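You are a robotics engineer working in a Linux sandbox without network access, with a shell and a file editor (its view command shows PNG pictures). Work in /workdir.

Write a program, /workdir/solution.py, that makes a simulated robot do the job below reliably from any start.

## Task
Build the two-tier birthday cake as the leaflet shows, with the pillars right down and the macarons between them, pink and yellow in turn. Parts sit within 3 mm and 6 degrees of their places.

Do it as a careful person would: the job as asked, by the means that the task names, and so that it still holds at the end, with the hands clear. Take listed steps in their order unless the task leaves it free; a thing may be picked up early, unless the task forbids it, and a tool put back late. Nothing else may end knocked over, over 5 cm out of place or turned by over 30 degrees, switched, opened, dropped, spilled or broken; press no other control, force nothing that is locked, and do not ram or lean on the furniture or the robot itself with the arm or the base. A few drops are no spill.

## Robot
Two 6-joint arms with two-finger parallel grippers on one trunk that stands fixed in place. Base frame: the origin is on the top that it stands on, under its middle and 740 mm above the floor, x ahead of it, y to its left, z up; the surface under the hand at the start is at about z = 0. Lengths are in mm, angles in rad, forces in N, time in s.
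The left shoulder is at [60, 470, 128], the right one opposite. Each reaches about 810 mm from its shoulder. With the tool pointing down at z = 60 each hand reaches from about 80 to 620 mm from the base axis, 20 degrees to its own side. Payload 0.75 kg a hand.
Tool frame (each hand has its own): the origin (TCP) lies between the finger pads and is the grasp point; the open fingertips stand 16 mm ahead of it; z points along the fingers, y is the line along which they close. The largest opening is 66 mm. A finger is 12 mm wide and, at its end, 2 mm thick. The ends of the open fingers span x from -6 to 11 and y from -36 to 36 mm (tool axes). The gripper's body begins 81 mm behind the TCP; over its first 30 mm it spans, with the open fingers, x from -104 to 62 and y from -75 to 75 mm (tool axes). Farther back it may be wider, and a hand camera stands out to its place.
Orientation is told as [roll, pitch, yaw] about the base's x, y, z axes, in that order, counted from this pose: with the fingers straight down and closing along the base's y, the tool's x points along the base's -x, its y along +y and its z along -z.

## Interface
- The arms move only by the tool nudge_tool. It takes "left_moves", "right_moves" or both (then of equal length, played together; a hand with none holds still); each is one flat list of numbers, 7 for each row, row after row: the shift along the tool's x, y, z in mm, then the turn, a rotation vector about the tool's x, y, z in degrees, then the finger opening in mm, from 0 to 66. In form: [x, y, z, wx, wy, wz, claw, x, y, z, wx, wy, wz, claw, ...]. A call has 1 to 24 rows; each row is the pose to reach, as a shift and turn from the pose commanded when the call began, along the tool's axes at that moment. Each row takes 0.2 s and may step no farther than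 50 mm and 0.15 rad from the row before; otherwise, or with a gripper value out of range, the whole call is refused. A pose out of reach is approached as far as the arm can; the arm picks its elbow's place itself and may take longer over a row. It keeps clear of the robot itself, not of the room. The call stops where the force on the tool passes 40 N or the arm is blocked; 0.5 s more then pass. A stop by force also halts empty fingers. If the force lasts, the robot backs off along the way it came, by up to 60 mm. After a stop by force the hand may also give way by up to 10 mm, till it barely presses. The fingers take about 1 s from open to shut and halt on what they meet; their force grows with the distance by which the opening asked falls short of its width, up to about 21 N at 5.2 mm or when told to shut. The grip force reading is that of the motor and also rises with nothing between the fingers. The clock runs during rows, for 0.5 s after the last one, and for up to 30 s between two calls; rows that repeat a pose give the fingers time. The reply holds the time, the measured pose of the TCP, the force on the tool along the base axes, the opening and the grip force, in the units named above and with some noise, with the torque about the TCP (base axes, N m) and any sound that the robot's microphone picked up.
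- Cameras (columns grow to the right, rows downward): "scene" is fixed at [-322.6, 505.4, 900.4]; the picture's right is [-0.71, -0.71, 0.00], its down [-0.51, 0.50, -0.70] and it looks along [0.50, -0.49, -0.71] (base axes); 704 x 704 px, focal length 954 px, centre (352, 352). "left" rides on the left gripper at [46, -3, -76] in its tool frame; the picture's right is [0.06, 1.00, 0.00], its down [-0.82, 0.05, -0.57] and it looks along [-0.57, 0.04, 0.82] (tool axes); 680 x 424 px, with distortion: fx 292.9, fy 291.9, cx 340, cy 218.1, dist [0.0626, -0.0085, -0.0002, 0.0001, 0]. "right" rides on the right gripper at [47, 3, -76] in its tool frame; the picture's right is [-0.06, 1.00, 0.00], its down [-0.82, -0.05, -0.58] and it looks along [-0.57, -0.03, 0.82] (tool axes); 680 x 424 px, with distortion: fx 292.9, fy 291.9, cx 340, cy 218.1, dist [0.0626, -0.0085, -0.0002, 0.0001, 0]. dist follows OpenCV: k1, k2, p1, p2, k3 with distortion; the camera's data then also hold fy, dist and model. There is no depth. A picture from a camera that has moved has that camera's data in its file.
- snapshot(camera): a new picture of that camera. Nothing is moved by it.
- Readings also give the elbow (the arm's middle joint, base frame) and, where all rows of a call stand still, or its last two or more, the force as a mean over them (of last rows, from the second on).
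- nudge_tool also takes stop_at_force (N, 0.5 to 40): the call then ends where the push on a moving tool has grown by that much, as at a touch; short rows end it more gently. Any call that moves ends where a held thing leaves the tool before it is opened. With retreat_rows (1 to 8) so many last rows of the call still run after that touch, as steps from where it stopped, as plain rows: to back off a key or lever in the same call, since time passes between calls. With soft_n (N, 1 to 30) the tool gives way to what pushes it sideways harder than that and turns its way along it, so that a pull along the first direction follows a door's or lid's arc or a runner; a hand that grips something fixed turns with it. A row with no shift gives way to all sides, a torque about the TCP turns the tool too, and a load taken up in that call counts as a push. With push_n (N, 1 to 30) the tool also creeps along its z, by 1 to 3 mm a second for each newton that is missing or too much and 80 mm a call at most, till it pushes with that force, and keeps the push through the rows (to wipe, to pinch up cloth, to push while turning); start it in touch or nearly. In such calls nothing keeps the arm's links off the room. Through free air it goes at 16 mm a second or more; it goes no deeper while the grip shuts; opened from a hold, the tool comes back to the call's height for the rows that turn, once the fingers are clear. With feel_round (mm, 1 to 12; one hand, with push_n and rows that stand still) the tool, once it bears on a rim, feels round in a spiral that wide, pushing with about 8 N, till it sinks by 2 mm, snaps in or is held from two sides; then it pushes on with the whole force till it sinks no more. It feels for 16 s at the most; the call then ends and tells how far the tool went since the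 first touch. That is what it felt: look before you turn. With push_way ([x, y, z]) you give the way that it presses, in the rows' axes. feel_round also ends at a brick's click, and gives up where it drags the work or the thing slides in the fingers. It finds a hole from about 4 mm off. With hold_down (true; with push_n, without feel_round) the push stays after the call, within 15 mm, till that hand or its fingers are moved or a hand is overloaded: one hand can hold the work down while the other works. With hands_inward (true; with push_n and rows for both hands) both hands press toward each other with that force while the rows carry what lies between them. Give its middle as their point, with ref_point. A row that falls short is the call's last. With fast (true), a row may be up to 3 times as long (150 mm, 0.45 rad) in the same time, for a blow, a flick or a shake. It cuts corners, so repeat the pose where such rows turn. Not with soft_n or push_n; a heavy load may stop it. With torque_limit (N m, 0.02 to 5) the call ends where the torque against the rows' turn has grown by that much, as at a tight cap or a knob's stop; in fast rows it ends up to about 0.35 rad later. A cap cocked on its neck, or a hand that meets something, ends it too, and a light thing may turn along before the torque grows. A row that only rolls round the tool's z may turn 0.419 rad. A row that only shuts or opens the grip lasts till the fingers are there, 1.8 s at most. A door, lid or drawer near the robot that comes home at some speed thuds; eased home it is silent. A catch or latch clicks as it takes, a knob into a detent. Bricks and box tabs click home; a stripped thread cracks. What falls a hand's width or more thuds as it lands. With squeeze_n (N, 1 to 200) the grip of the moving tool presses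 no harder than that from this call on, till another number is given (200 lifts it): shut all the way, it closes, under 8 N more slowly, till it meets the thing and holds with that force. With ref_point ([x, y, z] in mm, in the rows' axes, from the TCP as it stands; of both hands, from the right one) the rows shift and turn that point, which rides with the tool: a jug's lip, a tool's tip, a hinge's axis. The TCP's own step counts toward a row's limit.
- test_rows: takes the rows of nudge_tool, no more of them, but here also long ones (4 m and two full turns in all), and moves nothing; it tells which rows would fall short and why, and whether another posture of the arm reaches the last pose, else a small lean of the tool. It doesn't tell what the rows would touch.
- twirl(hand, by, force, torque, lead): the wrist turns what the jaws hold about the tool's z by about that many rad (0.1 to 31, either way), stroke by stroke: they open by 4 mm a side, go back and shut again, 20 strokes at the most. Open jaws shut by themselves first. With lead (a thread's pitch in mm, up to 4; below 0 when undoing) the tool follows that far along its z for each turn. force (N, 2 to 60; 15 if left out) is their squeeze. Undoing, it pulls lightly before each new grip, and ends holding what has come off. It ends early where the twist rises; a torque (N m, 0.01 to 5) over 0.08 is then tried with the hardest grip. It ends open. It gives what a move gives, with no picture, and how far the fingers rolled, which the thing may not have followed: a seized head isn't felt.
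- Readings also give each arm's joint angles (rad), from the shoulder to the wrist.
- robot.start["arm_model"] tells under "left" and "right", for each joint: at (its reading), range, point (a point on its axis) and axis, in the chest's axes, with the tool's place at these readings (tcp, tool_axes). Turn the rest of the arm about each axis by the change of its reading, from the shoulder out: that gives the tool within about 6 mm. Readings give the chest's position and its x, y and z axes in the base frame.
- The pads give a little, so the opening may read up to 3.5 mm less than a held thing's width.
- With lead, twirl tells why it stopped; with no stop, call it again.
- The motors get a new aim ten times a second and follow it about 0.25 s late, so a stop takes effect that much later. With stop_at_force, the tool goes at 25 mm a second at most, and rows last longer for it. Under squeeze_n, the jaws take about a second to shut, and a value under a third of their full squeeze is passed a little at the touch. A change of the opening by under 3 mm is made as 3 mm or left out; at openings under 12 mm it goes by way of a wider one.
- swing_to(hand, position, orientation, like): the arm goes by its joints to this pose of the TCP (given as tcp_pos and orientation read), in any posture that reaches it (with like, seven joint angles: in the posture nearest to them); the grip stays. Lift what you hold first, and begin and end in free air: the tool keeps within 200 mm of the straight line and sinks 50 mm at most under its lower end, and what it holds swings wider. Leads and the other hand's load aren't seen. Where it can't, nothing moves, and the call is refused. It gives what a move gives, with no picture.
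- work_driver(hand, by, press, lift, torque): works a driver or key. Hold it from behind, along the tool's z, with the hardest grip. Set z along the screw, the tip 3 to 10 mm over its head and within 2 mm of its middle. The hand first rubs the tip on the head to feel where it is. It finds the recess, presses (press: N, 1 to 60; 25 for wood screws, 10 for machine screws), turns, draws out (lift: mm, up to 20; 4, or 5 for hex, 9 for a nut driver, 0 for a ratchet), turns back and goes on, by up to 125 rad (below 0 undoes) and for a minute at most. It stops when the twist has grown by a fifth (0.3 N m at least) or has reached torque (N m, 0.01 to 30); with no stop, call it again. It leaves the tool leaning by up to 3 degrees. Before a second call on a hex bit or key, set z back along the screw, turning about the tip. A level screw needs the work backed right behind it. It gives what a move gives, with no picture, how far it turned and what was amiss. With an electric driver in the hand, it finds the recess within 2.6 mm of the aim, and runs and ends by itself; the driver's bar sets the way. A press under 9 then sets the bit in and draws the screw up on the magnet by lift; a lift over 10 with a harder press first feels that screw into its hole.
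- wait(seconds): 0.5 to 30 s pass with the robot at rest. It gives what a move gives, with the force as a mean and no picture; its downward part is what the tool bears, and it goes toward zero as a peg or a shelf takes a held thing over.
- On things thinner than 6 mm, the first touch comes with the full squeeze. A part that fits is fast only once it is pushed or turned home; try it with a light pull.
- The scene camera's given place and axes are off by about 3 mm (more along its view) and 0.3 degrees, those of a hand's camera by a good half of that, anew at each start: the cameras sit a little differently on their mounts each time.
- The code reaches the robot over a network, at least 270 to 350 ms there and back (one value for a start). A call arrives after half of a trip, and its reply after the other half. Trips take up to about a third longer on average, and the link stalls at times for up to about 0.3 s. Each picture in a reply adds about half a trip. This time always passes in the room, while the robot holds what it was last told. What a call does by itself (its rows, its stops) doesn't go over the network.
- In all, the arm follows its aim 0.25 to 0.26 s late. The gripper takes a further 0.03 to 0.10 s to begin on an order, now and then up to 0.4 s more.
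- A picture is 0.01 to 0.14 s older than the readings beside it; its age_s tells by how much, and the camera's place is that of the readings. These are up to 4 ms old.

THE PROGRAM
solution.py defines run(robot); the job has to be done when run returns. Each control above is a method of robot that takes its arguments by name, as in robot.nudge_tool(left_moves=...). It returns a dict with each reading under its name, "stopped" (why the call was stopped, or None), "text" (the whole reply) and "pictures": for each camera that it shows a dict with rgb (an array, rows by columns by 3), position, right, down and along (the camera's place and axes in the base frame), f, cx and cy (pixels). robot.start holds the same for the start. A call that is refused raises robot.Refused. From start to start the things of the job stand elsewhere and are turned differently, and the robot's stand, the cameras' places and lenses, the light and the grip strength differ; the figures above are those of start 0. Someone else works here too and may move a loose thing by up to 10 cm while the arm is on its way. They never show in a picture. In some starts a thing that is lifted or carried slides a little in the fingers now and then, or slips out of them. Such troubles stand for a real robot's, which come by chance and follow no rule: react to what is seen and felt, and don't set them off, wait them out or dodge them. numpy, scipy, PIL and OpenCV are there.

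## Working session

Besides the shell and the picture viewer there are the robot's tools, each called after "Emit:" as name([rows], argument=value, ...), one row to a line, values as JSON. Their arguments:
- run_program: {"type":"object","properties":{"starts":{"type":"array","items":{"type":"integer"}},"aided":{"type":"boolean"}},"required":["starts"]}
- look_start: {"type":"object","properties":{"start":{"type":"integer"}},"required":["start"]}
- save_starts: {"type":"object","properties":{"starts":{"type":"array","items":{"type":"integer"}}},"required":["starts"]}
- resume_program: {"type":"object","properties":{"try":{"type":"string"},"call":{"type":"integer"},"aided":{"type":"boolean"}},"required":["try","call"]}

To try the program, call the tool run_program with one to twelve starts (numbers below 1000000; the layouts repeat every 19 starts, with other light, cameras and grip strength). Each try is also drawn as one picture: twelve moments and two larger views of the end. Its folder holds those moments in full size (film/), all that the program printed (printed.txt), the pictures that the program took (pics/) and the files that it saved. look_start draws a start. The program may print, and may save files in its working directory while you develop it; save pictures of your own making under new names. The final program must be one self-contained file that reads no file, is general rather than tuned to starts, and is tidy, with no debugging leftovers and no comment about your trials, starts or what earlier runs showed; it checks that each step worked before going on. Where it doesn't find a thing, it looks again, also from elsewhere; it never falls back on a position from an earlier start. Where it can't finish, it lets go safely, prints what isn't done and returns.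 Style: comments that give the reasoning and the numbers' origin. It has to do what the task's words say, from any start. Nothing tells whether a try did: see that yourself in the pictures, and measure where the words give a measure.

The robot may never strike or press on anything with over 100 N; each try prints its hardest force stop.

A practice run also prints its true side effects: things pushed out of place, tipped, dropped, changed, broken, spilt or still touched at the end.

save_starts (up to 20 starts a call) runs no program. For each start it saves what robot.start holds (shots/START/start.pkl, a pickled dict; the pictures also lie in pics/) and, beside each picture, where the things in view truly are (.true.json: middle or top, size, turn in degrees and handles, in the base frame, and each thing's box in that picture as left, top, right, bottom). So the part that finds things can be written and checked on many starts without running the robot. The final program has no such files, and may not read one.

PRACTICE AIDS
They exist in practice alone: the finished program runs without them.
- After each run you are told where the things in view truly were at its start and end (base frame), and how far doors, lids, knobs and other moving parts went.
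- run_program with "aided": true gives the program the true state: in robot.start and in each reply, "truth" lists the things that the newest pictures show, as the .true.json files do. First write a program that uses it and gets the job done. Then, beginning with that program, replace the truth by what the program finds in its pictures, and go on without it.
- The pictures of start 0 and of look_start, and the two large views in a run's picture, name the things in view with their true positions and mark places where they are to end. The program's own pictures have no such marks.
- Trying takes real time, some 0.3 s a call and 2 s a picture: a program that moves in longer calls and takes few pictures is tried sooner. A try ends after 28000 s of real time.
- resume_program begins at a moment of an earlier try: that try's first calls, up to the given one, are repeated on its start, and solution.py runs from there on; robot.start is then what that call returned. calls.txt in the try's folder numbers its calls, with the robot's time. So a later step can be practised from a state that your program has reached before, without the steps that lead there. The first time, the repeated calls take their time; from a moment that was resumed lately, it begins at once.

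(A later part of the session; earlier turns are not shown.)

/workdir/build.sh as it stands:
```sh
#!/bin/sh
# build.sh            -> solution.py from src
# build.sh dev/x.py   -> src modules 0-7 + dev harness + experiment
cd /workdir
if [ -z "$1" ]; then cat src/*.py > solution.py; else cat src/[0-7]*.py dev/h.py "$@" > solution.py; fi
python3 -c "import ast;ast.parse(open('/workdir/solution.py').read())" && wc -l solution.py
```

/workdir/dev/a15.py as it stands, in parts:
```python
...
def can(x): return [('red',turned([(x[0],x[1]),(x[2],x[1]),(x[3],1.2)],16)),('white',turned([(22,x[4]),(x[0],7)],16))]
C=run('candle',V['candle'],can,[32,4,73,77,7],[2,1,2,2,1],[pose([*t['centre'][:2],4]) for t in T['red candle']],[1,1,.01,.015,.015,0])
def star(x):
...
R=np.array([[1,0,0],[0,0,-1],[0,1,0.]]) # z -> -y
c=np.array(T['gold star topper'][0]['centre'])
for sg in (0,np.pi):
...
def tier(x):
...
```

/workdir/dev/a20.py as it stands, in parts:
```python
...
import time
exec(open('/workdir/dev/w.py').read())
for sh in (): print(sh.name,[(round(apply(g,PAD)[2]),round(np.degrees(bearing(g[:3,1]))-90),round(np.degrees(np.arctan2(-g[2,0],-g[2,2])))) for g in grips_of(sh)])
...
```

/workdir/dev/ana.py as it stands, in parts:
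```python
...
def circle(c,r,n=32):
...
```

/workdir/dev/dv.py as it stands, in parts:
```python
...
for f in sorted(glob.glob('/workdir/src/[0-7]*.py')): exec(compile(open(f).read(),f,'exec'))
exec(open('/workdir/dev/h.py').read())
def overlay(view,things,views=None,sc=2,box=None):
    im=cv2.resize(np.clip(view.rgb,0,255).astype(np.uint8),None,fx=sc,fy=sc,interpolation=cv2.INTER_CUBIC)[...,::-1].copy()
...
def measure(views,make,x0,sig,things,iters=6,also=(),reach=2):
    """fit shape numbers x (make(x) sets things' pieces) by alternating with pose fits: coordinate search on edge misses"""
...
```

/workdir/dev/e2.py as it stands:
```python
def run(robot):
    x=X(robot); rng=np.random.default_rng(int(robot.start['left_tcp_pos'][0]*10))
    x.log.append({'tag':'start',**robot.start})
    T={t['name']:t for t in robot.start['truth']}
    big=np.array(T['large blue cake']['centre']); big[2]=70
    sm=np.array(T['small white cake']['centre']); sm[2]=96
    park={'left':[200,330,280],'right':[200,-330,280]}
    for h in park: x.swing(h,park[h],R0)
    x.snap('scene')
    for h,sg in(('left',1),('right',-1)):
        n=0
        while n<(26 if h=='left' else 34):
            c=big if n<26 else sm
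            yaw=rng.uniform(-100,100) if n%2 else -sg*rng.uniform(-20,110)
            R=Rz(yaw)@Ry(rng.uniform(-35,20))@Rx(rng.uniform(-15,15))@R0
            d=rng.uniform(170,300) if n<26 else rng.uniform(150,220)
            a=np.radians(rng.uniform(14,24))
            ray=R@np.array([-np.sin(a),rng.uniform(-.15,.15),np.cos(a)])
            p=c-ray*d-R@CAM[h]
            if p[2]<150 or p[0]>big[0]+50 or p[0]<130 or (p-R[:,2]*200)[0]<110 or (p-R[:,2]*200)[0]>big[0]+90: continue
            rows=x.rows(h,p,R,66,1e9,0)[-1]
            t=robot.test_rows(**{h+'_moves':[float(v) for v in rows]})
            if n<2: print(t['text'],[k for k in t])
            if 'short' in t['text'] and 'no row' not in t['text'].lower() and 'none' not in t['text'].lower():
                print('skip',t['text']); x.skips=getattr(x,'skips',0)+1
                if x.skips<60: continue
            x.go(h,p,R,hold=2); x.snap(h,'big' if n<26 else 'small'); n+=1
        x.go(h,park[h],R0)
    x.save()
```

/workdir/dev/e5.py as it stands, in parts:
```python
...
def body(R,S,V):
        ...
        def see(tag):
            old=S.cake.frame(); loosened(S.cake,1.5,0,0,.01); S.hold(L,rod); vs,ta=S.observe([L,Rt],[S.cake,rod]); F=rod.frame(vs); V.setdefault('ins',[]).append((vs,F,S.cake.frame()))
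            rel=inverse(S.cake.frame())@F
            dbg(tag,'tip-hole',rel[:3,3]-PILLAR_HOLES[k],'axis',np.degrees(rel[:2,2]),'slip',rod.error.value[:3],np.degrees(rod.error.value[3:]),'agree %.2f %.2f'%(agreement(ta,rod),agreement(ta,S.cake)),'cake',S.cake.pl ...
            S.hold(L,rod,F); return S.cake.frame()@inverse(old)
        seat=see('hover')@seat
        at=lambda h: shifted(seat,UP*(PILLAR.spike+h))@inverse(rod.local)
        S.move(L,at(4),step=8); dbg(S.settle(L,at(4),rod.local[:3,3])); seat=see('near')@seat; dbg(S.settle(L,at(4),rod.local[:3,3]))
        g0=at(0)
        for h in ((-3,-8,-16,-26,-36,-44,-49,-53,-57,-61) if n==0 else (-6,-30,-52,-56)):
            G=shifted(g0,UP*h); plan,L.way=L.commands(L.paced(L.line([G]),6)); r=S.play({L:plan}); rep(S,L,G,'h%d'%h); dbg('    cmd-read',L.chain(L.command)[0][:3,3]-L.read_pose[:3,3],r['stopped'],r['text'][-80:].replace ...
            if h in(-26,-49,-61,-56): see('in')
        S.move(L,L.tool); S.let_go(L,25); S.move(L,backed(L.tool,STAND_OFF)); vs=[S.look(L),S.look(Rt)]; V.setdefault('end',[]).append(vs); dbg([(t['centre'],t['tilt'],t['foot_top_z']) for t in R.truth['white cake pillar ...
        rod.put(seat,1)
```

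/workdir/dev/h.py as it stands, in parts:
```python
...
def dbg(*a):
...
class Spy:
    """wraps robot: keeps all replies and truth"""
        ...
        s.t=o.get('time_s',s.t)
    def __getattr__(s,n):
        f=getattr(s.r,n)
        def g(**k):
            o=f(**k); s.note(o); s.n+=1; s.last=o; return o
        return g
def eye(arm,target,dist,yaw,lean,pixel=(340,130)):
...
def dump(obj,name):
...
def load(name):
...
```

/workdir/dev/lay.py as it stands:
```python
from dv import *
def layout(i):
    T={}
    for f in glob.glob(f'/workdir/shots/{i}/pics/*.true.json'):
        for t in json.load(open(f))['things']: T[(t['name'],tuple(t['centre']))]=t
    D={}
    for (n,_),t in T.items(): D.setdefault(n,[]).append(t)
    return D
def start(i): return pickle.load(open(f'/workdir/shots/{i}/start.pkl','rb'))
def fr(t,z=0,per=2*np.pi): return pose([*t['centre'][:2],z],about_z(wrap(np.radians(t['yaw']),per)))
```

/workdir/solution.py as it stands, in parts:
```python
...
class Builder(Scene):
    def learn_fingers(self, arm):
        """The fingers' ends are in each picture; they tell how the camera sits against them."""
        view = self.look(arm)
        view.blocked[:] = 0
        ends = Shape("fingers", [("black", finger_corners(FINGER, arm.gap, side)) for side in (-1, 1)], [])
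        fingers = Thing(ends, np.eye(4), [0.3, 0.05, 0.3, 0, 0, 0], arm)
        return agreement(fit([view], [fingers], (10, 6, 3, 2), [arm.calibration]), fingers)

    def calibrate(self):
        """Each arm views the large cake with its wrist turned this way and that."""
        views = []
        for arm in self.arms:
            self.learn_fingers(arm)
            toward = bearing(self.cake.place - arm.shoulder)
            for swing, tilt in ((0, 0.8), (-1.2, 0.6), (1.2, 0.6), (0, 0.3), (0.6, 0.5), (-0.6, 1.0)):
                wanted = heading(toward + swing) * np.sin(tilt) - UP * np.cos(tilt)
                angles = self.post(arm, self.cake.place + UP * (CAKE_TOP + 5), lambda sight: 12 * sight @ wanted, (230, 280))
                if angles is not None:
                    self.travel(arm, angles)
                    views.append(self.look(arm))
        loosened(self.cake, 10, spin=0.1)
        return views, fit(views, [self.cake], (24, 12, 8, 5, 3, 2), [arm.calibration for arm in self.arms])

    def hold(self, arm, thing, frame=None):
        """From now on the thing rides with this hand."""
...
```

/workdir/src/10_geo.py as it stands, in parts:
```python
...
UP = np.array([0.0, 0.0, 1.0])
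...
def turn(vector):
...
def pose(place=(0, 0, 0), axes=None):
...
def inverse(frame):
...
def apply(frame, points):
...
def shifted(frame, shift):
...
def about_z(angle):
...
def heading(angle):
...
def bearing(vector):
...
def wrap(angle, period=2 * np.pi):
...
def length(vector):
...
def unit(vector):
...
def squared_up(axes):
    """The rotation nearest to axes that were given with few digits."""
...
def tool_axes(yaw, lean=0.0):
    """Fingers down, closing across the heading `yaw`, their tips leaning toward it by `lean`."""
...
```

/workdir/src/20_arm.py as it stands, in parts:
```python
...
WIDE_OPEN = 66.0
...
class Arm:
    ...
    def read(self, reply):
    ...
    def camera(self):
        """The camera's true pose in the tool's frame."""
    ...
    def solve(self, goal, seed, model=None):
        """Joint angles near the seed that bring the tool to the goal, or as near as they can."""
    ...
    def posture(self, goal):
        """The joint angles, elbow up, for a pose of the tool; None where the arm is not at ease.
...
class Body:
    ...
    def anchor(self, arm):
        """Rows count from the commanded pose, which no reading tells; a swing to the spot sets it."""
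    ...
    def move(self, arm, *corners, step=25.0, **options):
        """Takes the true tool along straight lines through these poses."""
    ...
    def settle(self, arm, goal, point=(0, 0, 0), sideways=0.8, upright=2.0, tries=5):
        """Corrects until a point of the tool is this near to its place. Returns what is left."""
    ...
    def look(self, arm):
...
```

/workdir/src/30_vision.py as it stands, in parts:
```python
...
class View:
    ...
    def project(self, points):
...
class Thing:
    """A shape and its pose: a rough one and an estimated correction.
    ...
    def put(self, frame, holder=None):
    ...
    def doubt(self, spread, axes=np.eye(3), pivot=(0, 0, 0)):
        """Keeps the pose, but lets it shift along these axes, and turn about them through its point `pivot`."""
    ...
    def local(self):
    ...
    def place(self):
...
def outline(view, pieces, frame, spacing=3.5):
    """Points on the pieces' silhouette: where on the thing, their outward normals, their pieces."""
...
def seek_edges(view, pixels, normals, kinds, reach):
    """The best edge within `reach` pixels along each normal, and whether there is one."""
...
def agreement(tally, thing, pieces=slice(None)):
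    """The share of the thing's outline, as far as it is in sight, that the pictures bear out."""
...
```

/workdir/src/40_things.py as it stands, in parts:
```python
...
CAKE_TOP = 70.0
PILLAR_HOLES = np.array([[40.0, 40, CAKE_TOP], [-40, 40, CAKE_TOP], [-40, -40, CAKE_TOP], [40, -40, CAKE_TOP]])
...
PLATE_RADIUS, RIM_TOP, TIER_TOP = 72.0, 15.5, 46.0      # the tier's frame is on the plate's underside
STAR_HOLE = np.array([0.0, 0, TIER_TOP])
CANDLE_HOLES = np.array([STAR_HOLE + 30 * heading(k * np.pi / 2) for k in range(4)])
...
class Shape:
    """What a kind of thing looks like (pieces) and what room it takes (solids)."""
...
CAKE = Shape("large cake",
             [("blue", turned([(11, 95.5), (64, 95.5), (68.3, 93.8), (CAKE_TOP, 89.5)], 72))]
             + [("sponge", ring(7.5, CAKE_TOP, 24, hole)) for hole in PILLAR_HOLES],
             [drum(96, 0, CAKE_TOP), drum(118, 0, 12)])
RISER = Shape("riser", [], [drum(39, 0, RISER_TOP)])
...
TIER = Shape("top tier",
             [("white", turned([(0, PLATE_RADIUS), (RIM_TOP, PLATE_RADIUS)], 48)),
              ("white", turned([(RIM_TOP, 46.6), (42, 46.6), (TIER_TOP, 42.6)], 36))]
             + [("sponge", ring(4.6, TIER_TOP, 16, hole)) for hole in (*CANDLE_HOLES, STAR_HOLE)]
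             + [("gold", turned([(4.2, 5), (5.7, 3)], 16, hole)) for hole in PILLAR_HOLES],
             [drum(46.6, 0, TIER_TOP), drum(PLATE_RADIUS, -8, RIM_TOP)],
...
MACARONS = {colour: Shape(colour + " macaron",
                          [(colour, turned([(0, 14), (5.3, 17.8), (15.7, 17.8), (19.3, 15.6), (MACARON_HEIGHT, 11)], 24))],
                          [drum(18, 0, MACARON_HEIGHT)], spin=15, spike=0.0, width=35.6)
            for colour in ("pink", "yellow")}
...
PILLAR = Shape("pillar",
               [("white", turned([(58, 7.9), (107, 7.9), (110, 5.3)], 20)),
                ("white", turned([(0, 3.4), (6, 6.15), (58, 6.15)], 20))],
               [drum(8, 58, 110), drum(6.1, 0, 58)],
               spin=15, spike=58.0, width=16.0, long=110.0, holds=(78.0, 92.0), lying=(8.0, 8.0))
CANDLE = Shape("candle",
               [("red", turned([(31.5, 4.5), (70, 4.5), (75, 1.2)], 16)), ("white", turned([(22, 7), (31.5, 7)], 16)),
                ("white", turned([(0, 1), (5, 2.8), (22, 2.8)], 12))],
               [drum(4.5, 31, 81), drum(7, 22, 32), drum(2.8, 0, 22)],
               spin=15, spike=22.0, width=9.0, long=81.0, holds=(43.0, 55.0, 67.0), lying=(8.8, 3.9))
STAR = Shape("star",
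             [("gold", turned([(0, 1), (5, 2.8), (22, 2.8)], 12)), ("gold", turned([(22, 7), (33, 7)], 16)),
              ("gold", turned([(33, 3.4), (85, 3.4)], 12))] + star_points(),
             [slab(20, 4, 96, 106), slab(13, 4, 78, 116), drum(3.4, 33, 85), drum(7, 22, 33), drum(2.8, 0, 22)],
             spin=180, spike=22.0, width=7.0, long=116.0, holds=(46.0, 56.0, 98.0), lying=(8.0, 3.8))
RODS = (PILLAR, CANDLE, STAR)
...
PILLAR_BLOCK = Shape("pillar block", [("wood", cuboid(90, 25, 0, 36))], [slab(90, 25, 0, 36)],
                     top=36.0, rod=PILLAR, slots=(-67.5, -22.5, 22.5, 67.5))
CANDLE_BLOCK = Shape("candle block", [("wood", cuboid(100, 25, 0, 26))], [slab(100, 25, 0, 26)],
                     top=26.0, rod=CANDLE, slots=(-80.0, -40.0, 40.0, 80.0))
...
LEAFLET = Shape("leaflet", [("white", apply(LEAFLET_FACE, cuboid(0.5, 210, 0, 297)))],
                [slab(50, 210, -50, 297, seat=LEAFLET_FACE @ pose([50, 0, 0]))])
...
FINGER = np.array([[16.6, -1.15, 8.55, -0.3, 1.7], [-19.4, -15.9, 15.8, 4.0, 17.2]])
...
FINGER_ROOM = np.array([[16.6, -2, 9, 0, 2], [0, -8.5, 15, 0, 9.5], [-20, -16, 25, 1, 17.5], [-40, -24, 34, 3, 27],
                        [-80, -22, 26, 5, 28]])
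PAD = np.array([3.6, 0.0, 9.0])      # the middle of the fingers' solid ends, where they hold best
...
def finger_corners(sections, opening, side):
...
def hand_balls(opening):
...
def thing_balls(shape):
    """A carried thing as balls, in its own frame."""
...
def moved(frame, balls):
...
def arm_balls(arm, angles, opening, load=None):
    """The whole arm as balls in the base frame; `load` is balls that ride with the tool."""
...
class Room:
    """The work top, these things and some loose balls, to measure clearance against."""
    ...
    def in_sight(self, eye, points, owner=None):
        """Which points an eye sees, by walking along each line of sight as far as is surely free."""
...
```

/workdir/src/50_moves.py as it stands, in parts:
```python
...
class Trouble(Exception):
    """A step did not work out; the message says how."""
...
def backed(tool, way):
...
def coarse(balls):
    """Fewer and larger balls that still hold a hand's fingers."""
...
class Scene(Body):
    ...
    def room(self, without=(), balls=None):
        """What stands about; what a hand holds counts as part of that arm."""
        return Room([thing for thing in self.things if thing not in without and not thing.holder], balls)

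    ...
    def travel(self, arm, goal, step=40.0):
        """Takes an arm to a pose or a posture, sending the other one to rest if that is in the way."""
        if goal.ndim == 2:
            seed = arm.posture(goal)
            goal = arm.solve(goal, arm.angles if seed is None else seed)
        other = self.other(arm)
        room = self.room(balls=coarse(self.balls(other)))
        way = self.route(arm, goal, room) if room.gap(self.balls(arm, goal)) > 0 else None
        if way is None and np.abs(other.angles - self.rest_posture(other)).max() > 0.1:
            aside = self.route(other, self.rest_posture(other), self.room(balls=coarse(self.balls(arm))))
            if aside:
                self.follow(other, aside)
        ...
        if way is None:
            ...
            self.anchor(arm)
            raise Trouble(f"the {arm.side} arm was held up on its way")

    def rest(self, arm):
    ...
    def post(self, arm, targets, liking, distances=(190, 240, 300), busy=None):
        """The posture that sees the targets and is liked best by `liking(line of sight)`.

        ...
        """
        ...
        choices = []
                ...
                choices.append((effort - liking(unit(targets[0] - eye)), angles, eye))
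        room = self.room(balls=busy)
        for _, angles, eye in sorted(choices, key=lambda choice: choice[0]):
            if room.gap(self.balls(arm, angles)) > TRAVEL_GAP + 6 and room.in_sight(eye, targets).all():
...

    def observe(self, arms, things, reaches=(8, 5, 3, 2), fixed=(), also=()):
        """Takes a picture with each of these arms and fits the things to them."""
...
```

```bash
cd /workdir && cat > src/55_grips.py <<'EOF'
# ------------------------------------------------------------------------------------------------
# Choosing how to hold a part. A grip is the tool's pose in the part's frame.
# ------------------------------------------------------------------------------------------------

HOVER = 14.0          # a part stays this far over its seat's rim while its pose is measured
STAND_OFF = 45.0      # the fingers come in, and go out, along their own line for this way
LOOK_OFF = 100.0      # from this far back they pass over anything that may have been put there
PLAY = 10.0           # how much wider than a part the fingers open next to other things
ENOUGH_GAP = 10.0     # more clearance than this earns a grip nothing more
NONE = (-np.inf, None)


def best(choices):
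    return max([NONE, *choices], key=lambda choice: choice[0])


def pinch(point, axes):
    return pose(point - axes @ PAD, axes)


def rod_grips(shape):
    """Where the fingers meet nothing but the stretch of the rod that they hold."""
    room = Room([Thing(shape, pose(1000 * UP))])
    grips = [pinch(UP * height, tool_axes(np.radians(spin), np.radians(lean)))
             for height in shape.holds for spin in ((0, 90) if shape is STAR else (0,))
             for lean in (-60, -45, 0, 15, 30, 45, 58, 75, 90)]
    return [grip for grip in grips if room.gap(moved(shifted(grip, 1000 * UP), hand_balls(shape.width + 4))) > 1.2]


def lowest_finger(tool):
    return apply(tool, finger_corners(FINGER_ROOM[:1], 20, 1))[:, 2].min()


def macaron_grips():
    """The fingers' ends at the lower shell, 5 mm up, so that they stay off the cake."""
    grips = [pinch(UP * 12, tool_axes(0, np.radians(lean))) for lean in (-20, 0, 15, 30, 42)]
    return [backed(grip, (5 - lowest_finger(grip)) / -grip[2, 2]) for grip in grips]


def tier_grips():
    """On the plate's rim, the fingers' ends 2 mm over its floor.

    The plate's weight lays the rim against the inner finger. The hand tilts outward so that this
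    finger's face, which tapers by 7 degrees, is upright; that also keeps it off the cake.
    """
    grips = []
    for way, side, lean in itertools.product(np.radians(range(0, 90, 15)), (-1, 1), np.radians((0, 12))):
        axes = turn(heading(way + np.pi / 2) * np.radians(8)) @ tool_axes(way + side * np.pi / 2, lean)
        end = heading(way) * (PLATE_RADIUS - TIER.width / 2) + UP * (6.0 + 5 * np.sin(lean))
        grips.append(pose(end - axes @ [PAD[0], 0, FINGER[0, 0]], axes))
    return grips


def grips_of(shape):
    return rod_grips(shape) if shape in RODS else tier_grips() if shape is TIER else macaron_grips()


def open_for(shape):
    """The opening with which the fingers come in; there is little room between rim and cake."""
    return 15.0 if shape is TIER else shape.width + 18


def spun(shape, frame):
    """The frames in which the part is the same as in this one."""
    return [frame @ pose(axes=about_z(spin)) for spin in np.radians(range(0, 360, shape.spin))]


def is_lying(frame):
    return frame[2, 2] < 0.5


def firmness(shape, grip):
    """A part is steered best when it is held low, and seen by the hand's camera at a small lean."""
    lean = np.arctan2(-grip[2, 0], -grip[2, 2])
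    if shape in RODS:
        return -1.5 * abs(lean - 0.5) - 0.02 * (apply(grip, PAD)[2] - shape.spike)
    return -6 * abs(lean) if shape is TIER else -2 * abs(lean - 0.1)


def ease(arm, room, stations):
    """How well an arm fits at (tool pose, opening) stations: their least clearance, less its strain."""
    postures = []
    for tool, _ in stations:
        postures.append(arm.posture(tool))
        if postures[-1] is None or np.abs(postures[-1] - postures[0]).max() > 1.0:
            return -np.inf
    gap = ENOUGH_GAP
    for angles, (_, opening) in zip(postures, stations):
        gap = min(gap, room.gap(arm_balls(arm, angles, opening)))
        if gap < 1.0:
            return -np.inf
    # Small moves come out coarse near the straight wrist, and with the wrist rolled far round.
    first = postures[0]
    return gap - 6 * max(0.0, 0.7 - min(angles[4] for angles in postures)) - 0.5 * abs(first[3]) - 0.2 * abs(first[5])


def off_the_top(tool):
    """The tool's pose, drawn back where the fingers would go into the work top."""
    return backed(tool, max(0.0, 0.5 - lowest_finger(tool)) / max(-tool[2, 2], 0.3))


def raised(tool):
    """Fingers that are meant to come near to what a part lies on are judged higher up."""
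    return shifted(tool, 7 * UP)


def best_pick(arm, room, thing, grip):
    """The ease and the tool's pose of the best way round to take a part with this grip."""
    shape, choices = thing.shape, []
    for frame in spun(shape, thing.frame()):
        tool, wide = off_the_top(frame @ grip), open_for(shape)
        stations = [(backed(tool, STAND_OFF), wide), (backed(tool, LOOK_OFF), wide)]
        if is_lying(frame) and shape in RODS:
            if abs(tool[2, 1]) < 0.13 and tool[2, 2] < -0.6:
                choices.append((ease(arm, room, [(raised(tool), wide)] + stations) + 4 * tool[2, 2] ** 2 - 4, tool))
        else:
            stations = [(tool if shape.spike else raised(tool), wide), (shifted(tool, UP * (shape.spike + 20)), shape.width)] + stations
            choices.append((ease(arm, room, stations), tool))
    return best(choices)


def best_setting(arm, room, shape, seat, grip):
    """The ease and the part's pose of the best way round to set it down with this grip."""
    choices = []
    for frame in spun(shape, seat):
        tool, rise, wide = frame @ grip, shape.spike + HOVER, shape.width + PLAY
        stations = [(tool if shape.spike else raised(tool), wide), (shifted(tool, UP * rise), shape.width + 2),
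                    (backed(tool, STAND_OFF), wide), (shifted(tool, UP * (rise + 7) / 2), shape.width + 2)]
        choices.append((ease(arm, room, stations), frame))
    return best(choices)


def hands_apart(shape, giving, taking):
    """The least clearance between two hands that hold the same rod, each opening in its turn."""
    gaps = []
    for giver, taker in ((shape.width, open_for(shape)), (shape.width + PLAY, shape.width)):
        one, other = moved(giving, hand_balls(giver)), moved(taking, hand_balls(taker))
        gaps.append((cdist(one[:, :3], other[:, :3]) - one[:, 3:] - other[:, 3]).min())
    return min(gaps)


def best_meeting(giver, taker, room, shape, giving, taking):
    """Where in the air two arms can both hold a rod: the ease, and the poses of both tools."""
    found = NONE
    for grip in (frame @ taking for frame in spun(shape, np.eye(4))[::1 if shape is STAR else 3]):
        apart = hands_apart(shape, giving, grip) if giving[:3, 2] @ grip[:3, 2] < 0.35 else 0
        if apart < 3:
            continue
        # Both hands lean alike, each toward its own shoulder.
        across = unit(grip[:3, 2] - giving[:3, 2]) * np.sign(giver.shoulder[1])
        up = -unit(grip[:3, 2] + giving[:3, 2] - 1e-3 * UP)
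        level = pose(apply(giving, PAD), squared_up(np.transpose([np.cross(across, up), across, up])))
        for x, z, tip in itertools.product((170, 230, 290), (230, 290, 350), (-0.6, 0, 0.6)):
            frame = pose([x, 0, z], turn([0, tip, 0])) @ inverse(level)
            first, second = frame @ giving, frame @ grip
            score = min(apart, 8) - 8 - z / 200 + ease(giver, room, [(first, 30), (backed(first, STAND_OFF), 30)])
            if score > found[0]:
                score += ease(taker, room, [(second, 30), (backed(second, LOOK_OFF), 30)]) - ENOUGH_GAP
                score += min(room.gap(moved(frame, thing_balls(shape))) - 35, 0)
                found = best([found, (score, (first, second))])
    return found


EOF
python3 - <<'EOF'
p='/workdir/src/50_moves.py'
s=open(p).read()
s=s.replace('''        return Room([thing for thing in self.things if thing not in without and not thing.holder], balls)''','''        return Room([thing for thing in self.things if thing not in without and thing.holder not in self.arms], balls)''')
s=s.replace('''        if goal.ndim == 2:
''','''        arm.bias = np.zeros(6)
        if goal.ndim == 2:
''')
a=s.index('    def observe(')
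s=s[:a]+'''    def measure(self, views, things, reaches=(12, 7, 4, 2)):
        """Fits the things to fresh views. The arms keep what these tell about themselves."""
        tally = fit(views, things, reaches, room=Room(self.things))
        for view in views:
            view.arm.bias = view.error.value.copy()
        return tally


'''
s=s.replace('''        room = self.room(balls=busy)
''','''        room = self.room(balls=None if busy is None else coarse(busy))
''')
open(p,'w').write(s)
EOF
cat > src/70_skills.py <<'EOF'
# ------------------------------------------------------------------------------------------------
# Handling
# ------------------------------------------------------------------------------------------------

IN_HAND = np.r_[2.5, 0.6, 2.5, 0.02, 0.06, 0.02]       # in the tool's axes: the pads centre a thing in y
BORNE_OUT = 0.5         # with less of its outline found, a thing is not where it was thought to be
GENTLE, FIRM = 4.0, 200.0     # N of squeeze: a macaron dents from 7 N on; 200 is no limit


def on_top(thing, shift, spin=0.0):
    """Doubts where a thing stands, but not how high or how upright."""
    return thing.doubt([shift, shift, 0, 0, 0, spin])


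def in_hand(thing, scale=1.0):
    """Doubts how a thing sits in the fingers: it slides on the pads and turns about them."""
    return thing.doubt(IN_HAND * scale, thing.holder.tool[:3, :3], apply(inverse(thing.local), PAD))


def mismatch(frame, seat):
    """How far a pose is from its seat: sideways and upward in mm, and its tilt in degrees."""
    offset = inverse(seat) @ frame
    return length(offset[:2, 3]), offset[2, 3], np.degrees(np.arccos(min(offset[2, 2], 1)))


class Handler(Scene):
    def learn_fingers(self, arm):
        """The fingers' ends are in each picture; they tell how the camera sits against them."""
        view = self.look(arm)
        view.blocked[:] = 0
        ends = Shape("fingers", [("black", finger_corners(FINGER, arm.gap, side)) for side in (-1, 1)], [])
        fingers = Thing(ends, arm.tool, arm).doubt([0.3, 0.05, 0.3, 0, 0, 0], arm.tool[:3, :3])
        return agreement(fit([view], [fingers], (10, 6, 3, 2), [arm.calibration]), fingers)

    def calibrate(self):
        """Each arm views the large cake with its wrist turned this way and that."""
        views = []
        for arm in self.arms:
            self.learn_fingers(arm)
            toward = bearing(self.cake.place - arm.shoulder)
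            for swing, tilt in ((0, 0.8), (-1.2, 0.6), (1.2, 0.6), (0, 0.3), (0.6, 0.5), (-0.6, 1.0)):
                wanted = heading(toward + swing) * np.sin(tilt) - UP * np.cos(tilt)
                angles = self.post(arm, self.cake.place + UP * (CAKE_TOP + 5), lambda sight: 12 * sight @ wanted, (230, 280))
                if angles is not None:
                    self.travel(arm, angles)
                    views.append(self.look(arm))
        on_top(self.cake, 10, 0.1)
        return views, fit(views, [self.cake], (24, 12, 8, 5, 3, 2), [arm.calibration for arm in self.arms])

    # Planning

    def choose_pick(self, things, seat):
        """The part, the arm and the tool's pose that serve best to fill a seat."""
        shape = things[0].shape
        grips = sorted(grips_of(shape), key=lambda grip: -firmness(shape, grip))
        room, rooms = self.room(things), {thing: self.room([thing]) for thing in things}
        settings, found = [], NONE
        for grip, arm in itertools.product(grips, self.arms):
            if found[0] < ENOUGH_GAP - 1.5 + firmness(shape, grip):
                setting = best_setting(arm, room, shape, seat, grip)[0] + firmness(shape, grip)
                settings.append((setting, arm, grip))
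                for thing in things if setting > found[0] else ():
                    picking, tool = best_pick(arm, rooms[thing], thing, grip)
                    found = best([found, (min(setting, picking + firmness(shape, grip)), (thing, arm, tool))])
        if found[0] < -2 and shape in RODS:
            # No hand can both take and set it, so one has to pass it to the other.
            for setting, taker, taking in sorted(settings, key=lambda choice: -choice[0])[:5]:
                giver = self.other(taker)
                for giving, thing in itertools.product(grips, things):
                    if setting - 4 > found[0] and abs((apply(giving, PAD) - apply(taking, PAD))[2]) > 13:
                        picking, tool = best_pick(giver, rooms[thing], thing, giving)
                        if picking - 4 > found[0]:
                            meeting = best_meeting(giver, taker, room, shape, giving, taking)[0]
                            found = best([found, (min(setting, picking, meeting) - 4, (thing, giver, tool))])
        if found is NONE:
            raise Trouble(f"neither hand can bring a {shape.name} to its place")
        return found[1]

    # Taking and letting go

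    def close_in(self, arm, thing, grip, ways, doubt):
        """Brings the open fingers around a part, with a look at it from each of these ways back."""
        for way in ways:
            self.move(arm, backed(off_the_top(thing.frame() @ grip), way))
            if agreement(self.measure([self.look(arm)], [doubt(thing)]), thing) < BORNE_OUT:
                raise Trouble(f"the {thing.shape.name} is not where it was")
        tool = off_the_top(thing.frame() @ grip)
        self.move(arm, tool, step=8.0)
        self.settle(arm, tool, PAD, sideways=1.2, upright=1.5, tries=2)

    def shut_on(self, arm, thing):
        shape = thing.shape
        self.grip(arm, 0, GENTLE if shape in MACARONS.values() else FIRM)
        # The pads give by up to 3.5 mm.
        if not shape.width - 4.5 < arm.read_gap < shape.width + 3:
            self.grip(arm, open_for(shape))
            raise Trouble(f"the fingers did not get the {shape.name}")
        thing.put(thing.frame(), arm)
        arm.held = thing

    def let_go(self, arm, holder=None):
        """Opens the fingers and draws them back; the part stays with its new holder."""
        thing, arm.held = arm.held, None
        if thing.holder is arm:
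            thing.put(thing.frame(), holder)
        self.grip(arm, max(thing.shape.width + PLAY, 15.0))
        self.move(arm, backed(arm.tool, STAND_OFF), step=12.0)

    def pick(self, arm, thing, tool):
        shape, grip = thing.shape, inverse(thing.frame()) @ tool
        arm.opening = open_for(shape)
        self.travel(arm, backed(tool, LOOK_OFF))
        spin = 0.03 if shape is TIER or is_lying(thing.frame()) else 0.0
        self.close_in(arm, thing, grip, (LOOK_OFF, STAND_OFF, 14.0), lambda part: on_top(part, 3.0, spin))
        sunk = shape.spike if thing.holder else 0.0
        self.shut_on(arm, thing)
        if not self.move(arm, shifted(arm.tool, UP * (min(sunk, 35) + 25)), step=10.0):
            raise Trouble(f"the {shape.name} did not come up")
        self.check_hold(arm)

    def check_hold(self, arm, views=None):
        thing = arm.held
        if agreement(self.measure(views or [self.look(arm)], [in_hand(thing)]), thing) < 0.7 * BORNE_OUT:
            raise Trouble(f"the {thing.shape.name} is not in the fingers as it was")

    def hand_over(self, giver, seat):
        thing, taker = giver.held, self.other(giver)
        shape, room, found = thing.shape, self.room(), NONE
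        settings = [(best_setting(taker, room, shape, seat, grip)[0] + firmness(shape, grip), grip) for grip in grips_of(shape)]
        for setting, grip in sorted(settings, key=lambda choice: -choice[0]):
            if setting > found[0]:
                meeting, tools = best_meeting(giver, taker, room, shape, inverse(thing.local), grip)
                found = best([found, (min(setting, meeting), tools)])
        if found is NONE:
            raise Trouble(f"the hands cannot pass the {shape.name}")
        giving, taking = found[1]
        grip = inverse(giving @ thing.local) @ taking
        self.travel(giver, giving)
        taker.opening = open_for(shape)
        self.travel(taker, backed(thing.frame() @ grip, LOOK_OFF))
        for way in (LOOK_OFF, STAND_OFF, 16.0):
            self.move(taker, backed(thing.frame() @ grip, way))
            self.check_hold(giver, [self.look(giver), self.look(taker)])
        self.close_in(taker, thing, grip, (), None)
        self.shut_on(taker, thing)
        self.let_go(giver)
        self.check_hold(taker)
        self.rest(giver)
        return taker

    # Setting down

    def watch(self, arm, seat):
        """Posts the other hand's camera where it sees the seat from across this hand's own view."""
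        thing, helper = arm.held, self.other(arm)
        shape = thing.shape
        lowered = arm.solve(seat @ inverse(thing.local), arm.angles)
        busy = np.vstack([arm_balls(arm, angles, arm.gap + PLAY) for angles in (arm.angles, lowered)])
        rim = apply(seat, UP * shape.spike)
        targets = [rim + UP * 5, rim + UP * (HOVER + 5)] if shape is not TIER else [rim + UP * (TIER_TOP + HOVER + 5)]
        own = heading(bearing(rim - apply(arm.tool, arm.camera[:3, 3])))
        angles = self.post(helper, targets, lambda sight: 2 * abs(np.cross(sight, own)[2]) - 2 * abs(sight[2] + 0.6),
                           (150, 190, 240, 300), busy)
        if angles is None:
            return []
        helper.opening = WIDE_OPEN
        self.travel(helper, angles)
        return [helper]

    def set_down(self, arm, base, seat):
        """Puts the held part into its seat, which is a pose in the frame of the base."""
        thing = arm.held
        shape = thing.shape
        frame = best_setting(arm, self.room(), shape, base.frame() @ seat, inverse(thing.local))[1]
        seat = inverse(base.frame()) @ frame

        def tool_at(rise):
            return shifted(base.frame() @ seat, UP * rise) @ inverse(thing.local)

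        if shape is TIER:
            self.carry_level(arm, tool_at(shape.spike + HOVER))
        else:
            self.travel(arm, tool_at(shape.spike + HOVER))
        eyes = [arm] + self.watch(arm, base.frame() @ seat)
        marks = [other for other in self.things if other.holder is base and other.shape is PILLAR]
        for attempt in range(6):
            tally = self.measure([self.look(eye) for eye in eyes], [on_top(base, 2.0, 0.01), in_hand(thing), *marks])
            if min(agreement(tally, thing) / 0.7, agreement(tally, base)) < BORNE_OUT:
                raise Trouble(f"the {shape.name} or its place is not as it was")
            sideways, rise, tilt = mismatch(thing.frame(), base.frame() @ seat)
            dbg('   aim', attempt, np.round([sideways, rise - shape.spike, tilt], 2), 'agree %.2f %.2f' % (agreement(tally, thing), agreement(tally, base)), 'slip', thing.error.value[:3], np.degrees(thing.error.value[3:]), [e.bias[:3] for e in eyes], self.robot.near(thing))
            if attempt and sideways < 0.9 + 0.15 * attempt and tilt < 2.0:
                break
            self.move(arm, tool_at(shape.spike + 4), step=6.0)
            self.settle(arm, tool_at(shape.spike + 4), thing.local[:3, 3], tries=3)
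        else:
            raise Trouble(f"the {shape.name} could not be aimed at its place")
        self.lower(arm, tool_at)
        self.let_go(arm, base)
        thing.put(base.frame() @ seat, base)
        self.check_seat(eyes, thing, seat)

    def lower(self, arm, tool_at):
        shape = arm.held.shape
        for rise in ([shape.spike - 3] if shape.spike else []) + [0.5]:
            before = arm.force
            self.move(arm, tool_at(rise), step=4.0)
            dbg('   lowered', rise, arm.tool[:3, 3] - tool_at(rise)[:3, 3], arm.force - before, self.robot.near(arm.held))

    def check_seat(self, eyes, thing, seat):
        base = thing.holder
        thing.doubt([2, 2, 2, 0.03, 0.03, 0.03 * (thing.shape.spin > 15)])
        tally = self.measure([self.look(eye) for eye in eyes], [on_top(base, 1.0, 0.01), thing])
        dbg('   seated', np.round(mismatch(thing.local, seat), 2), 'agree %.2f %.2f' % (agreement(tally, thing), agreement(tally, base)), thing.local[:3, 3], self.robot.near(thing))

    def carry_level(self, arm, goal):
        """Up, across and down along straight lines, so that the load stays level."""
        self.rest(self.other(arm))
        height = max(goal[2, 3], arm.tool[2, 3]) + 20
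        corners = [shifted(tool, UP * (height - tool[2, 3])) for tool in (arm.tool, goal)]
        if not self.move(arm, *corners, goal, step=12.0):
            raise Trouble(f"the {arm.side} arm was held up on its way")

    def fill(self, things, base, seat):
        """Brings one of these like parts to a seat, and returns it."""
        thing, arm, tool = self.choose_pick(things, base.frame() @ seat)
        g = inverse(thing.frame()) @ tool
        dbg('PICK', thing.shape.name, arm.side, apply(g, PAD), 'lean %.0f' % np.degrees(np.arctan2(-g[2, 0], -g[2, 2])), 'call', self.robot.n, self.robot.t)
        self.pick(arm, thing, tool)
        dbg('   held', thing.error.value[:3], np.degrees(thing.error.value[3:]), 'gap', arm.read_gap, self.robot.near(thing))
        if best_setting(arm, self.room(), thing.shape, base.frame() @ seat, inverse(thing.local)) is NONE:
            arm = self.hand_over(arm, base.frame() @ seat)
        self.set_down(arm, base, seat)
        return thing


EOF
python3 - <<'EOF'
p='/workdir/dev/h.py'
s=open(p).read()
s=s.replace('''    def __getattr__(s,n):''','''    def near(s,thing):
        nm={'pillar':'white cake pillar','candle':'red candle','star':'gold star topper','top tier':'small white cake'}.get(thing.shape.name,thing.shape.name)
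        T=s.truth.get(nm)
        if not T: return ''
        c=apply(thing.frame(),[0,0,getattr(thing.shape,'long',38 if nm[0]=='s' else 21)/2]); t=min(T,key=lambda t:length(np.array(t['centre'])-c))
        return 'TRUE %s tilt %s yaw %s est-true %s'%(t['centre'],t['tilt'],t['yaw'],np.round(c-t['centre'],1))
    def __getattr__(s,n):''')
s+='''
LOG=[]
_fit=fit
def fit(views,things,*a,**k):
    ta=_fit(views,things,*a,**k)
    try:
        ims=[]
        for v in views:
            im=np.clip(v.rgb,0,255).astype(np.uint8)[...,::-1].copy(); im=cv2.resize(im,None,fx=1.5,fy=1.5,interpolation=cv2.INTER_CUBIC)
            for t in things:
                fr=t.frame(views); pts,nr,num=outline(v,t.pieces,fr)
                if len(pts) and k.get('room'): ok=k['room'].in_sight(v.camera[:3,3],apply(fr,pts),t); pts,nr,num=pts[ok],nr[ok],num[ok]
                if not len(pts): continue
                px=v.project(apply(fr,pts)); e,g=seek_edges(v,px,nr,np.array([t.pieces[n][0] for n in num]),2)
                for p,q,ok in zip(px,e,g): cv2.circle(im,tuple(int(u) for u in np.round((p+.5)*1.5-.5)),1,(0,255,0) if ok and np.linalg.norm(p-q)<1.3 else (0,0,255),-1)
            cs,_=cv2.findContours(cv2.resize(v.blocked,im.shape[1::-1],interpolation=cv2.INTER_NEAREST),cv2.RETR_LIST,cv2.CHAIN_APPROX_SIMPLE); cv2.drawContours(im,cs,-1,(255,255,0),1)
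            ims.append(im)
        if len(views)<=3 and SAVE_FITS:
            LOG.append(0); cv2.imwrite('fit%03d.jpg'%len(LOG),np.hstack(ims),[1,85]); dbg('      fit%03d'%len(LOG),' '.join('%s %.2f'%(t.shape.name,agreement(ta,t)) for t in things))
    except Exception: dbg(traceback.format_exc())
    return ta
SAVE_FITS=True
'''
open(p,'w').write(s)
s=open('/workdir/dev/dv.py').read()
s=s.replace("exec(open('/workdir/dev/h.py').read())\n","exec(open('/workdir/dev/h.py').read()); SAVE_FITS=False\n")
open('/workdir/dev/dv.py','w').write(s)
EOF
cat > dev/w.py <<'EOF'
# ---- dev: world from truth, calibration
def from_truth(S,T):
    fr=lambda t,z=0,per=2*np.pi: pose([*t['centre'][:2],z],about_z(wrap(np.radians(t['yaw']),per)))
    S.cake=Thing(CAKE,fr(T['large blue cake'][0],0,np.pi/2))
    S.tier=Thing(TIER,fr(T['small white cake'][0],50,np.pi/2)); S.riser=Thing(RISER,fr(T['small white cake'][0]))
    S.pillars=[Thing(PILLAR,fr(t,4)) for t in T['white cake pillar']]; S.candles=[Thing(CANDLE,fr(t,4)) for t in T['red candle']]
    S.blocks=[Thing(sh,pose([*np.mean([r.place for r in rods],0)[:2],0],rods[0].rough[:3,:3])) for sh,rods in((PILLAR_BLOCK,S.pillars),(CANDLE_BLOCK,S.candles))]
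    for b,rods in zip(S.blocks,(S.pillars,S.candles)):
        for r in rods: r.put(r.frame(),b)
    S.macarons=[Thing(MACARONS[c],fr(t)) for c in MACARONS for t in T.get(c+' macaron',[])]
    S.things+=[S.cake,S.tier,S.riser,*S.pillars,*S.candles,*S.blocks,*S.macarons,Thing(LEAFLET,pose([S.cake.place[0]+185,0,0]))]
    if 'gold star topper' in T:
        t=T['gold star topper'][0]; A=about_z(np.radians(t['yaw']))@turn([np.radians(92),0,0]); S.star=Thing(STAR,pose(np.array(t['centre'])-A[:,2]*58,A)); S.things.append(S.star)
def steps(S):
    hs=sorted(PILLAR_HOLES,key=lambda h:-length(apply(S.cake.frame(),h)-S.left.shoulder))
    out=[(S.pillars,S.cake,pose(h-UP*58)) for h in hs]
    for k in sorted(range(4),key=lambda k:-length(apply(S.cake.frame(),heading(k*np.pi/2)*72)-S.right.shoulder)):
        out.append(([m for m in S.macarons if m.shape is MACARONS[('yellow','pink')[k%2]]],S.cake,pose(heading(k*np.pi/2)*72+UP*70)))
    out.append(([S.tier],S.cake,pose(UP*122)))
    out.append(([S.star],S.tier,pose(STAR_HOLE-UP*22,about_z(np.pi/2))))
    out+=[(S.candles,S.tier,pose(CANDLE_HOLES[k]-UP*22)) for k in (0,3,1,2)]
    return out
def go(R,S,first,last):
    for n,(things,base,seat) in list(enumerate(steps(S)))[first:last]:
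        dump(S,'st%02d.pkl'%n); dbg('=== STEP',n,'call',R.n,'t',R.t,'real %.0f'%(time.time()-T0))
        if base is S.tier and not getattr(S,'turned',0):
            S.turned=1; f=min(spun(TIER,S.tier.frame()),key=lambda f:-f[0,0]); S.tier.put(f,S.cake)
        S.fill([t for t in things if t.holder is not base],base,seat)
    dump(S,'st%02d.pkl'%last); dbg('=== END',last,'call',R.n,'t',R.t,'real %.0f'%(time.time()-T0))
def resume(R,path):
    S=load(path); S.robot=R; return S
T0=time.time()
EOF
cat > dev/e6.py <<'EOF'
def run(robot):
    R=Spy(robot); S=Handler(R)
    L,Rt=S.left,S.right; from_truth(S,R.truth)
    L.gain=128/np.array([135,125,101.]); Rt.gain=128/np.array([150,142,121.])
    for a in S.arms: S.anchor(a)
    vs,ta=S.calibrate(); dbg('cake',S.cake.place,agreement(ta,S.cake))
    try: go(R,S,0,14)
    except Exception: dbg(traceback.format_exc()); dump(S,'fail.pkl')
EOF
cat > dev/b3.py <<'EOF'
from lay import *
import time
exec(open('/workdir/dev/w.py').read())
class Rb: pass
for i in map(int,sys.argv[1:]):
    r=Rb(); r.start=start(i); S=Handler(r); from_truth(S,layout(i)); print('layout',i)
    if not hasattr(S,'star'): S.star=Thing(STAR,pose([200,300,6],turn([1.6,0,0]))); S.things.append(S.star)
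    for things,base,seat in steps(S):
        t0=time.time()
        try:
            t,arm,tool=S.choose_pick([t for t in things if t.holder is not base],base.frame()@seat)
            g=inverse(t.frame())@tool; e=best_setting(arm,S.room([t]),t.shape,base.frame()@seat,g)
            print('  ',t.shape.name,arm.side,apply(g,PAD),'lean %.0f'%np.degrees(np.arctan2(-g[2,0],-g[2,2])),'set %.1f'%e[0],'%.1fs'%(time.time()-t0))
        except Trouble as e: print('  !!',e); t=[t for t in things if t.holder is not base][0]
        except IndexError: continue
        t.put(base.frame()@seat,base)
EOF
cd dev && python3 b3.py 3
```

```text
layout 3
   pillar left [-0.  0. 78.] lean 30 set 10.0 0.3s
   pillar left [-0.  0. 78.] lean 30 set 9.7 0.3s
   pillar left [ 0.  0. 78.] lean 30 set 9.6 0.2s
   pillar left [ 0. -0. 78.] lean 30 set 9.5 0.2s
   pink macaron left [-0.23 -0.4  13.74] lean 15 set 9.8 0.3s
   yellow macaron right [-1.27  0.34 14.28] lean 30 set 6.0 0.5s
   yellow macaron right [ 0.   0.  12.6] lean -0 set 9.0 0.2s
   pink macaron right [ 0.  -0.  12.6] lean -0 set 8.9 0.2s
   top tier right [ -0.   -71.31  13.53] lean -0 set 9.8 0.0s
   star left [-0.    3.02 46.81] lean 75 set 8.9 0.3s
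   candle left [ 0.  0. 43.] lean 45 set 9.3 0.3s
   candle left [-0.  0. 43.] lean 75 set 4.1 1.2s
   candle left [-0. -0. 43.] lean 45 set 7.5 0.9s
   candle left [-0.  0. 43.] lean 30 set 9.6 0.1s
```

```bash
cd /workdir && ./build.sh dev/w.py dev/e6.py
```

```text
1559 solution.py
```

Emit:
run_program(starts=[3], aided=true)

```text
start 3: the program ran to its end; ended at 251 s after 160 calls; force stops 0; side effects: tc macaron0 is still touched; picture: runs/010_start3/film.png
truly, at the start (base frame, mm): large blue cake middle [328.0, 19.0, 35.0], turned -87.0 degrees; white cake pillar middle [191.0, 356.0, 59.0], turned -99.0 degrees; white cake pillar middle [184.0, 312.0, 59.0], turned -99.0 degrees; white cake pillar middle [176.0, 267.0, 59.0], turned -99.0 degrees; white cake pillar middle [169.0, 223.0, 59.0], turned -99.0 degrees; pink macaron middle [94.0, -97.0, 11.0], turned -152.0 degrees; yellow macaron middle [136.0, -255.0, 11.0], turned -123.0 degrees; pink macaron middle [268.0, -364.0, 11.0], turned -86.0 degrees; yellow macaron middle [210.0, -200.0, 11.0], turned -115.0 degrees; small white cake middle [315.0, -212.0, 69.0], turned -92.0 degrees; red candle middle [290.0, 344.0, 45.0], turned -90.0 degrees; red candle middle [291.0, 304.0, 45.0], turned -90.0 degrees; red candle middle [291.0, 224.0, 45.0], turned -90.0 degrees; red candle middle [291.0, 184.0, 45.0], turned -90.0 degrees; gold star topper middle [433.0, 282.0, 6.0], turned -87.0 degrees; steel riser ring middle [315.0, -212.0, 25.0], turned -92.0 degrees
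truly, at the end (base frame, mm): large blue cake middle [328.0, 19.0, 35.0], turned -87.0 degrees; white cake pillar middle [369.0, -19.0, 67.0], turned -88.0 degrees; white cake pillar middle [290.0, -22.0, 67.0], turned -102.0 degrees; white cake pillar middle [365.0, 61.0, 67.0], turned -42.0 degrees; white cake pillar middle [286.0, 57.0, 67.0], turned -28.0 degrees; pink macaron middle [325.0, 93.0, 90.0], turned -145.0 degrees; yellow macaron middle [136.0, -255.0, 11.0], turned -123.0 degrees; yellow macaron middle [210.0, -200.0, 11.0], turned -115.0 degrees; small white cake middle [315.0, -212.0, 69.0], turned -92.0 degrees; red candle middle [290.0, 344.0, 45.0], turned -90.0 degrees; red candle middle [291.0, 304.0, 45.0], turned -90.0 degrees; red candle middle [291.0, 224.0, 45.0], turned -90.0 degrees; red candle middle [291.0, 184.0, 45.0], turned -90.0 degrees; gold star topper middle [433.0, 282.0, 6.0], turned -87.0 degrees; candle block middle [291.0, 264.0, 13.0], turned -90.0 degrees; pillar block middle [179.0, 289.0, 18.0], turned -100.0 degrees
```

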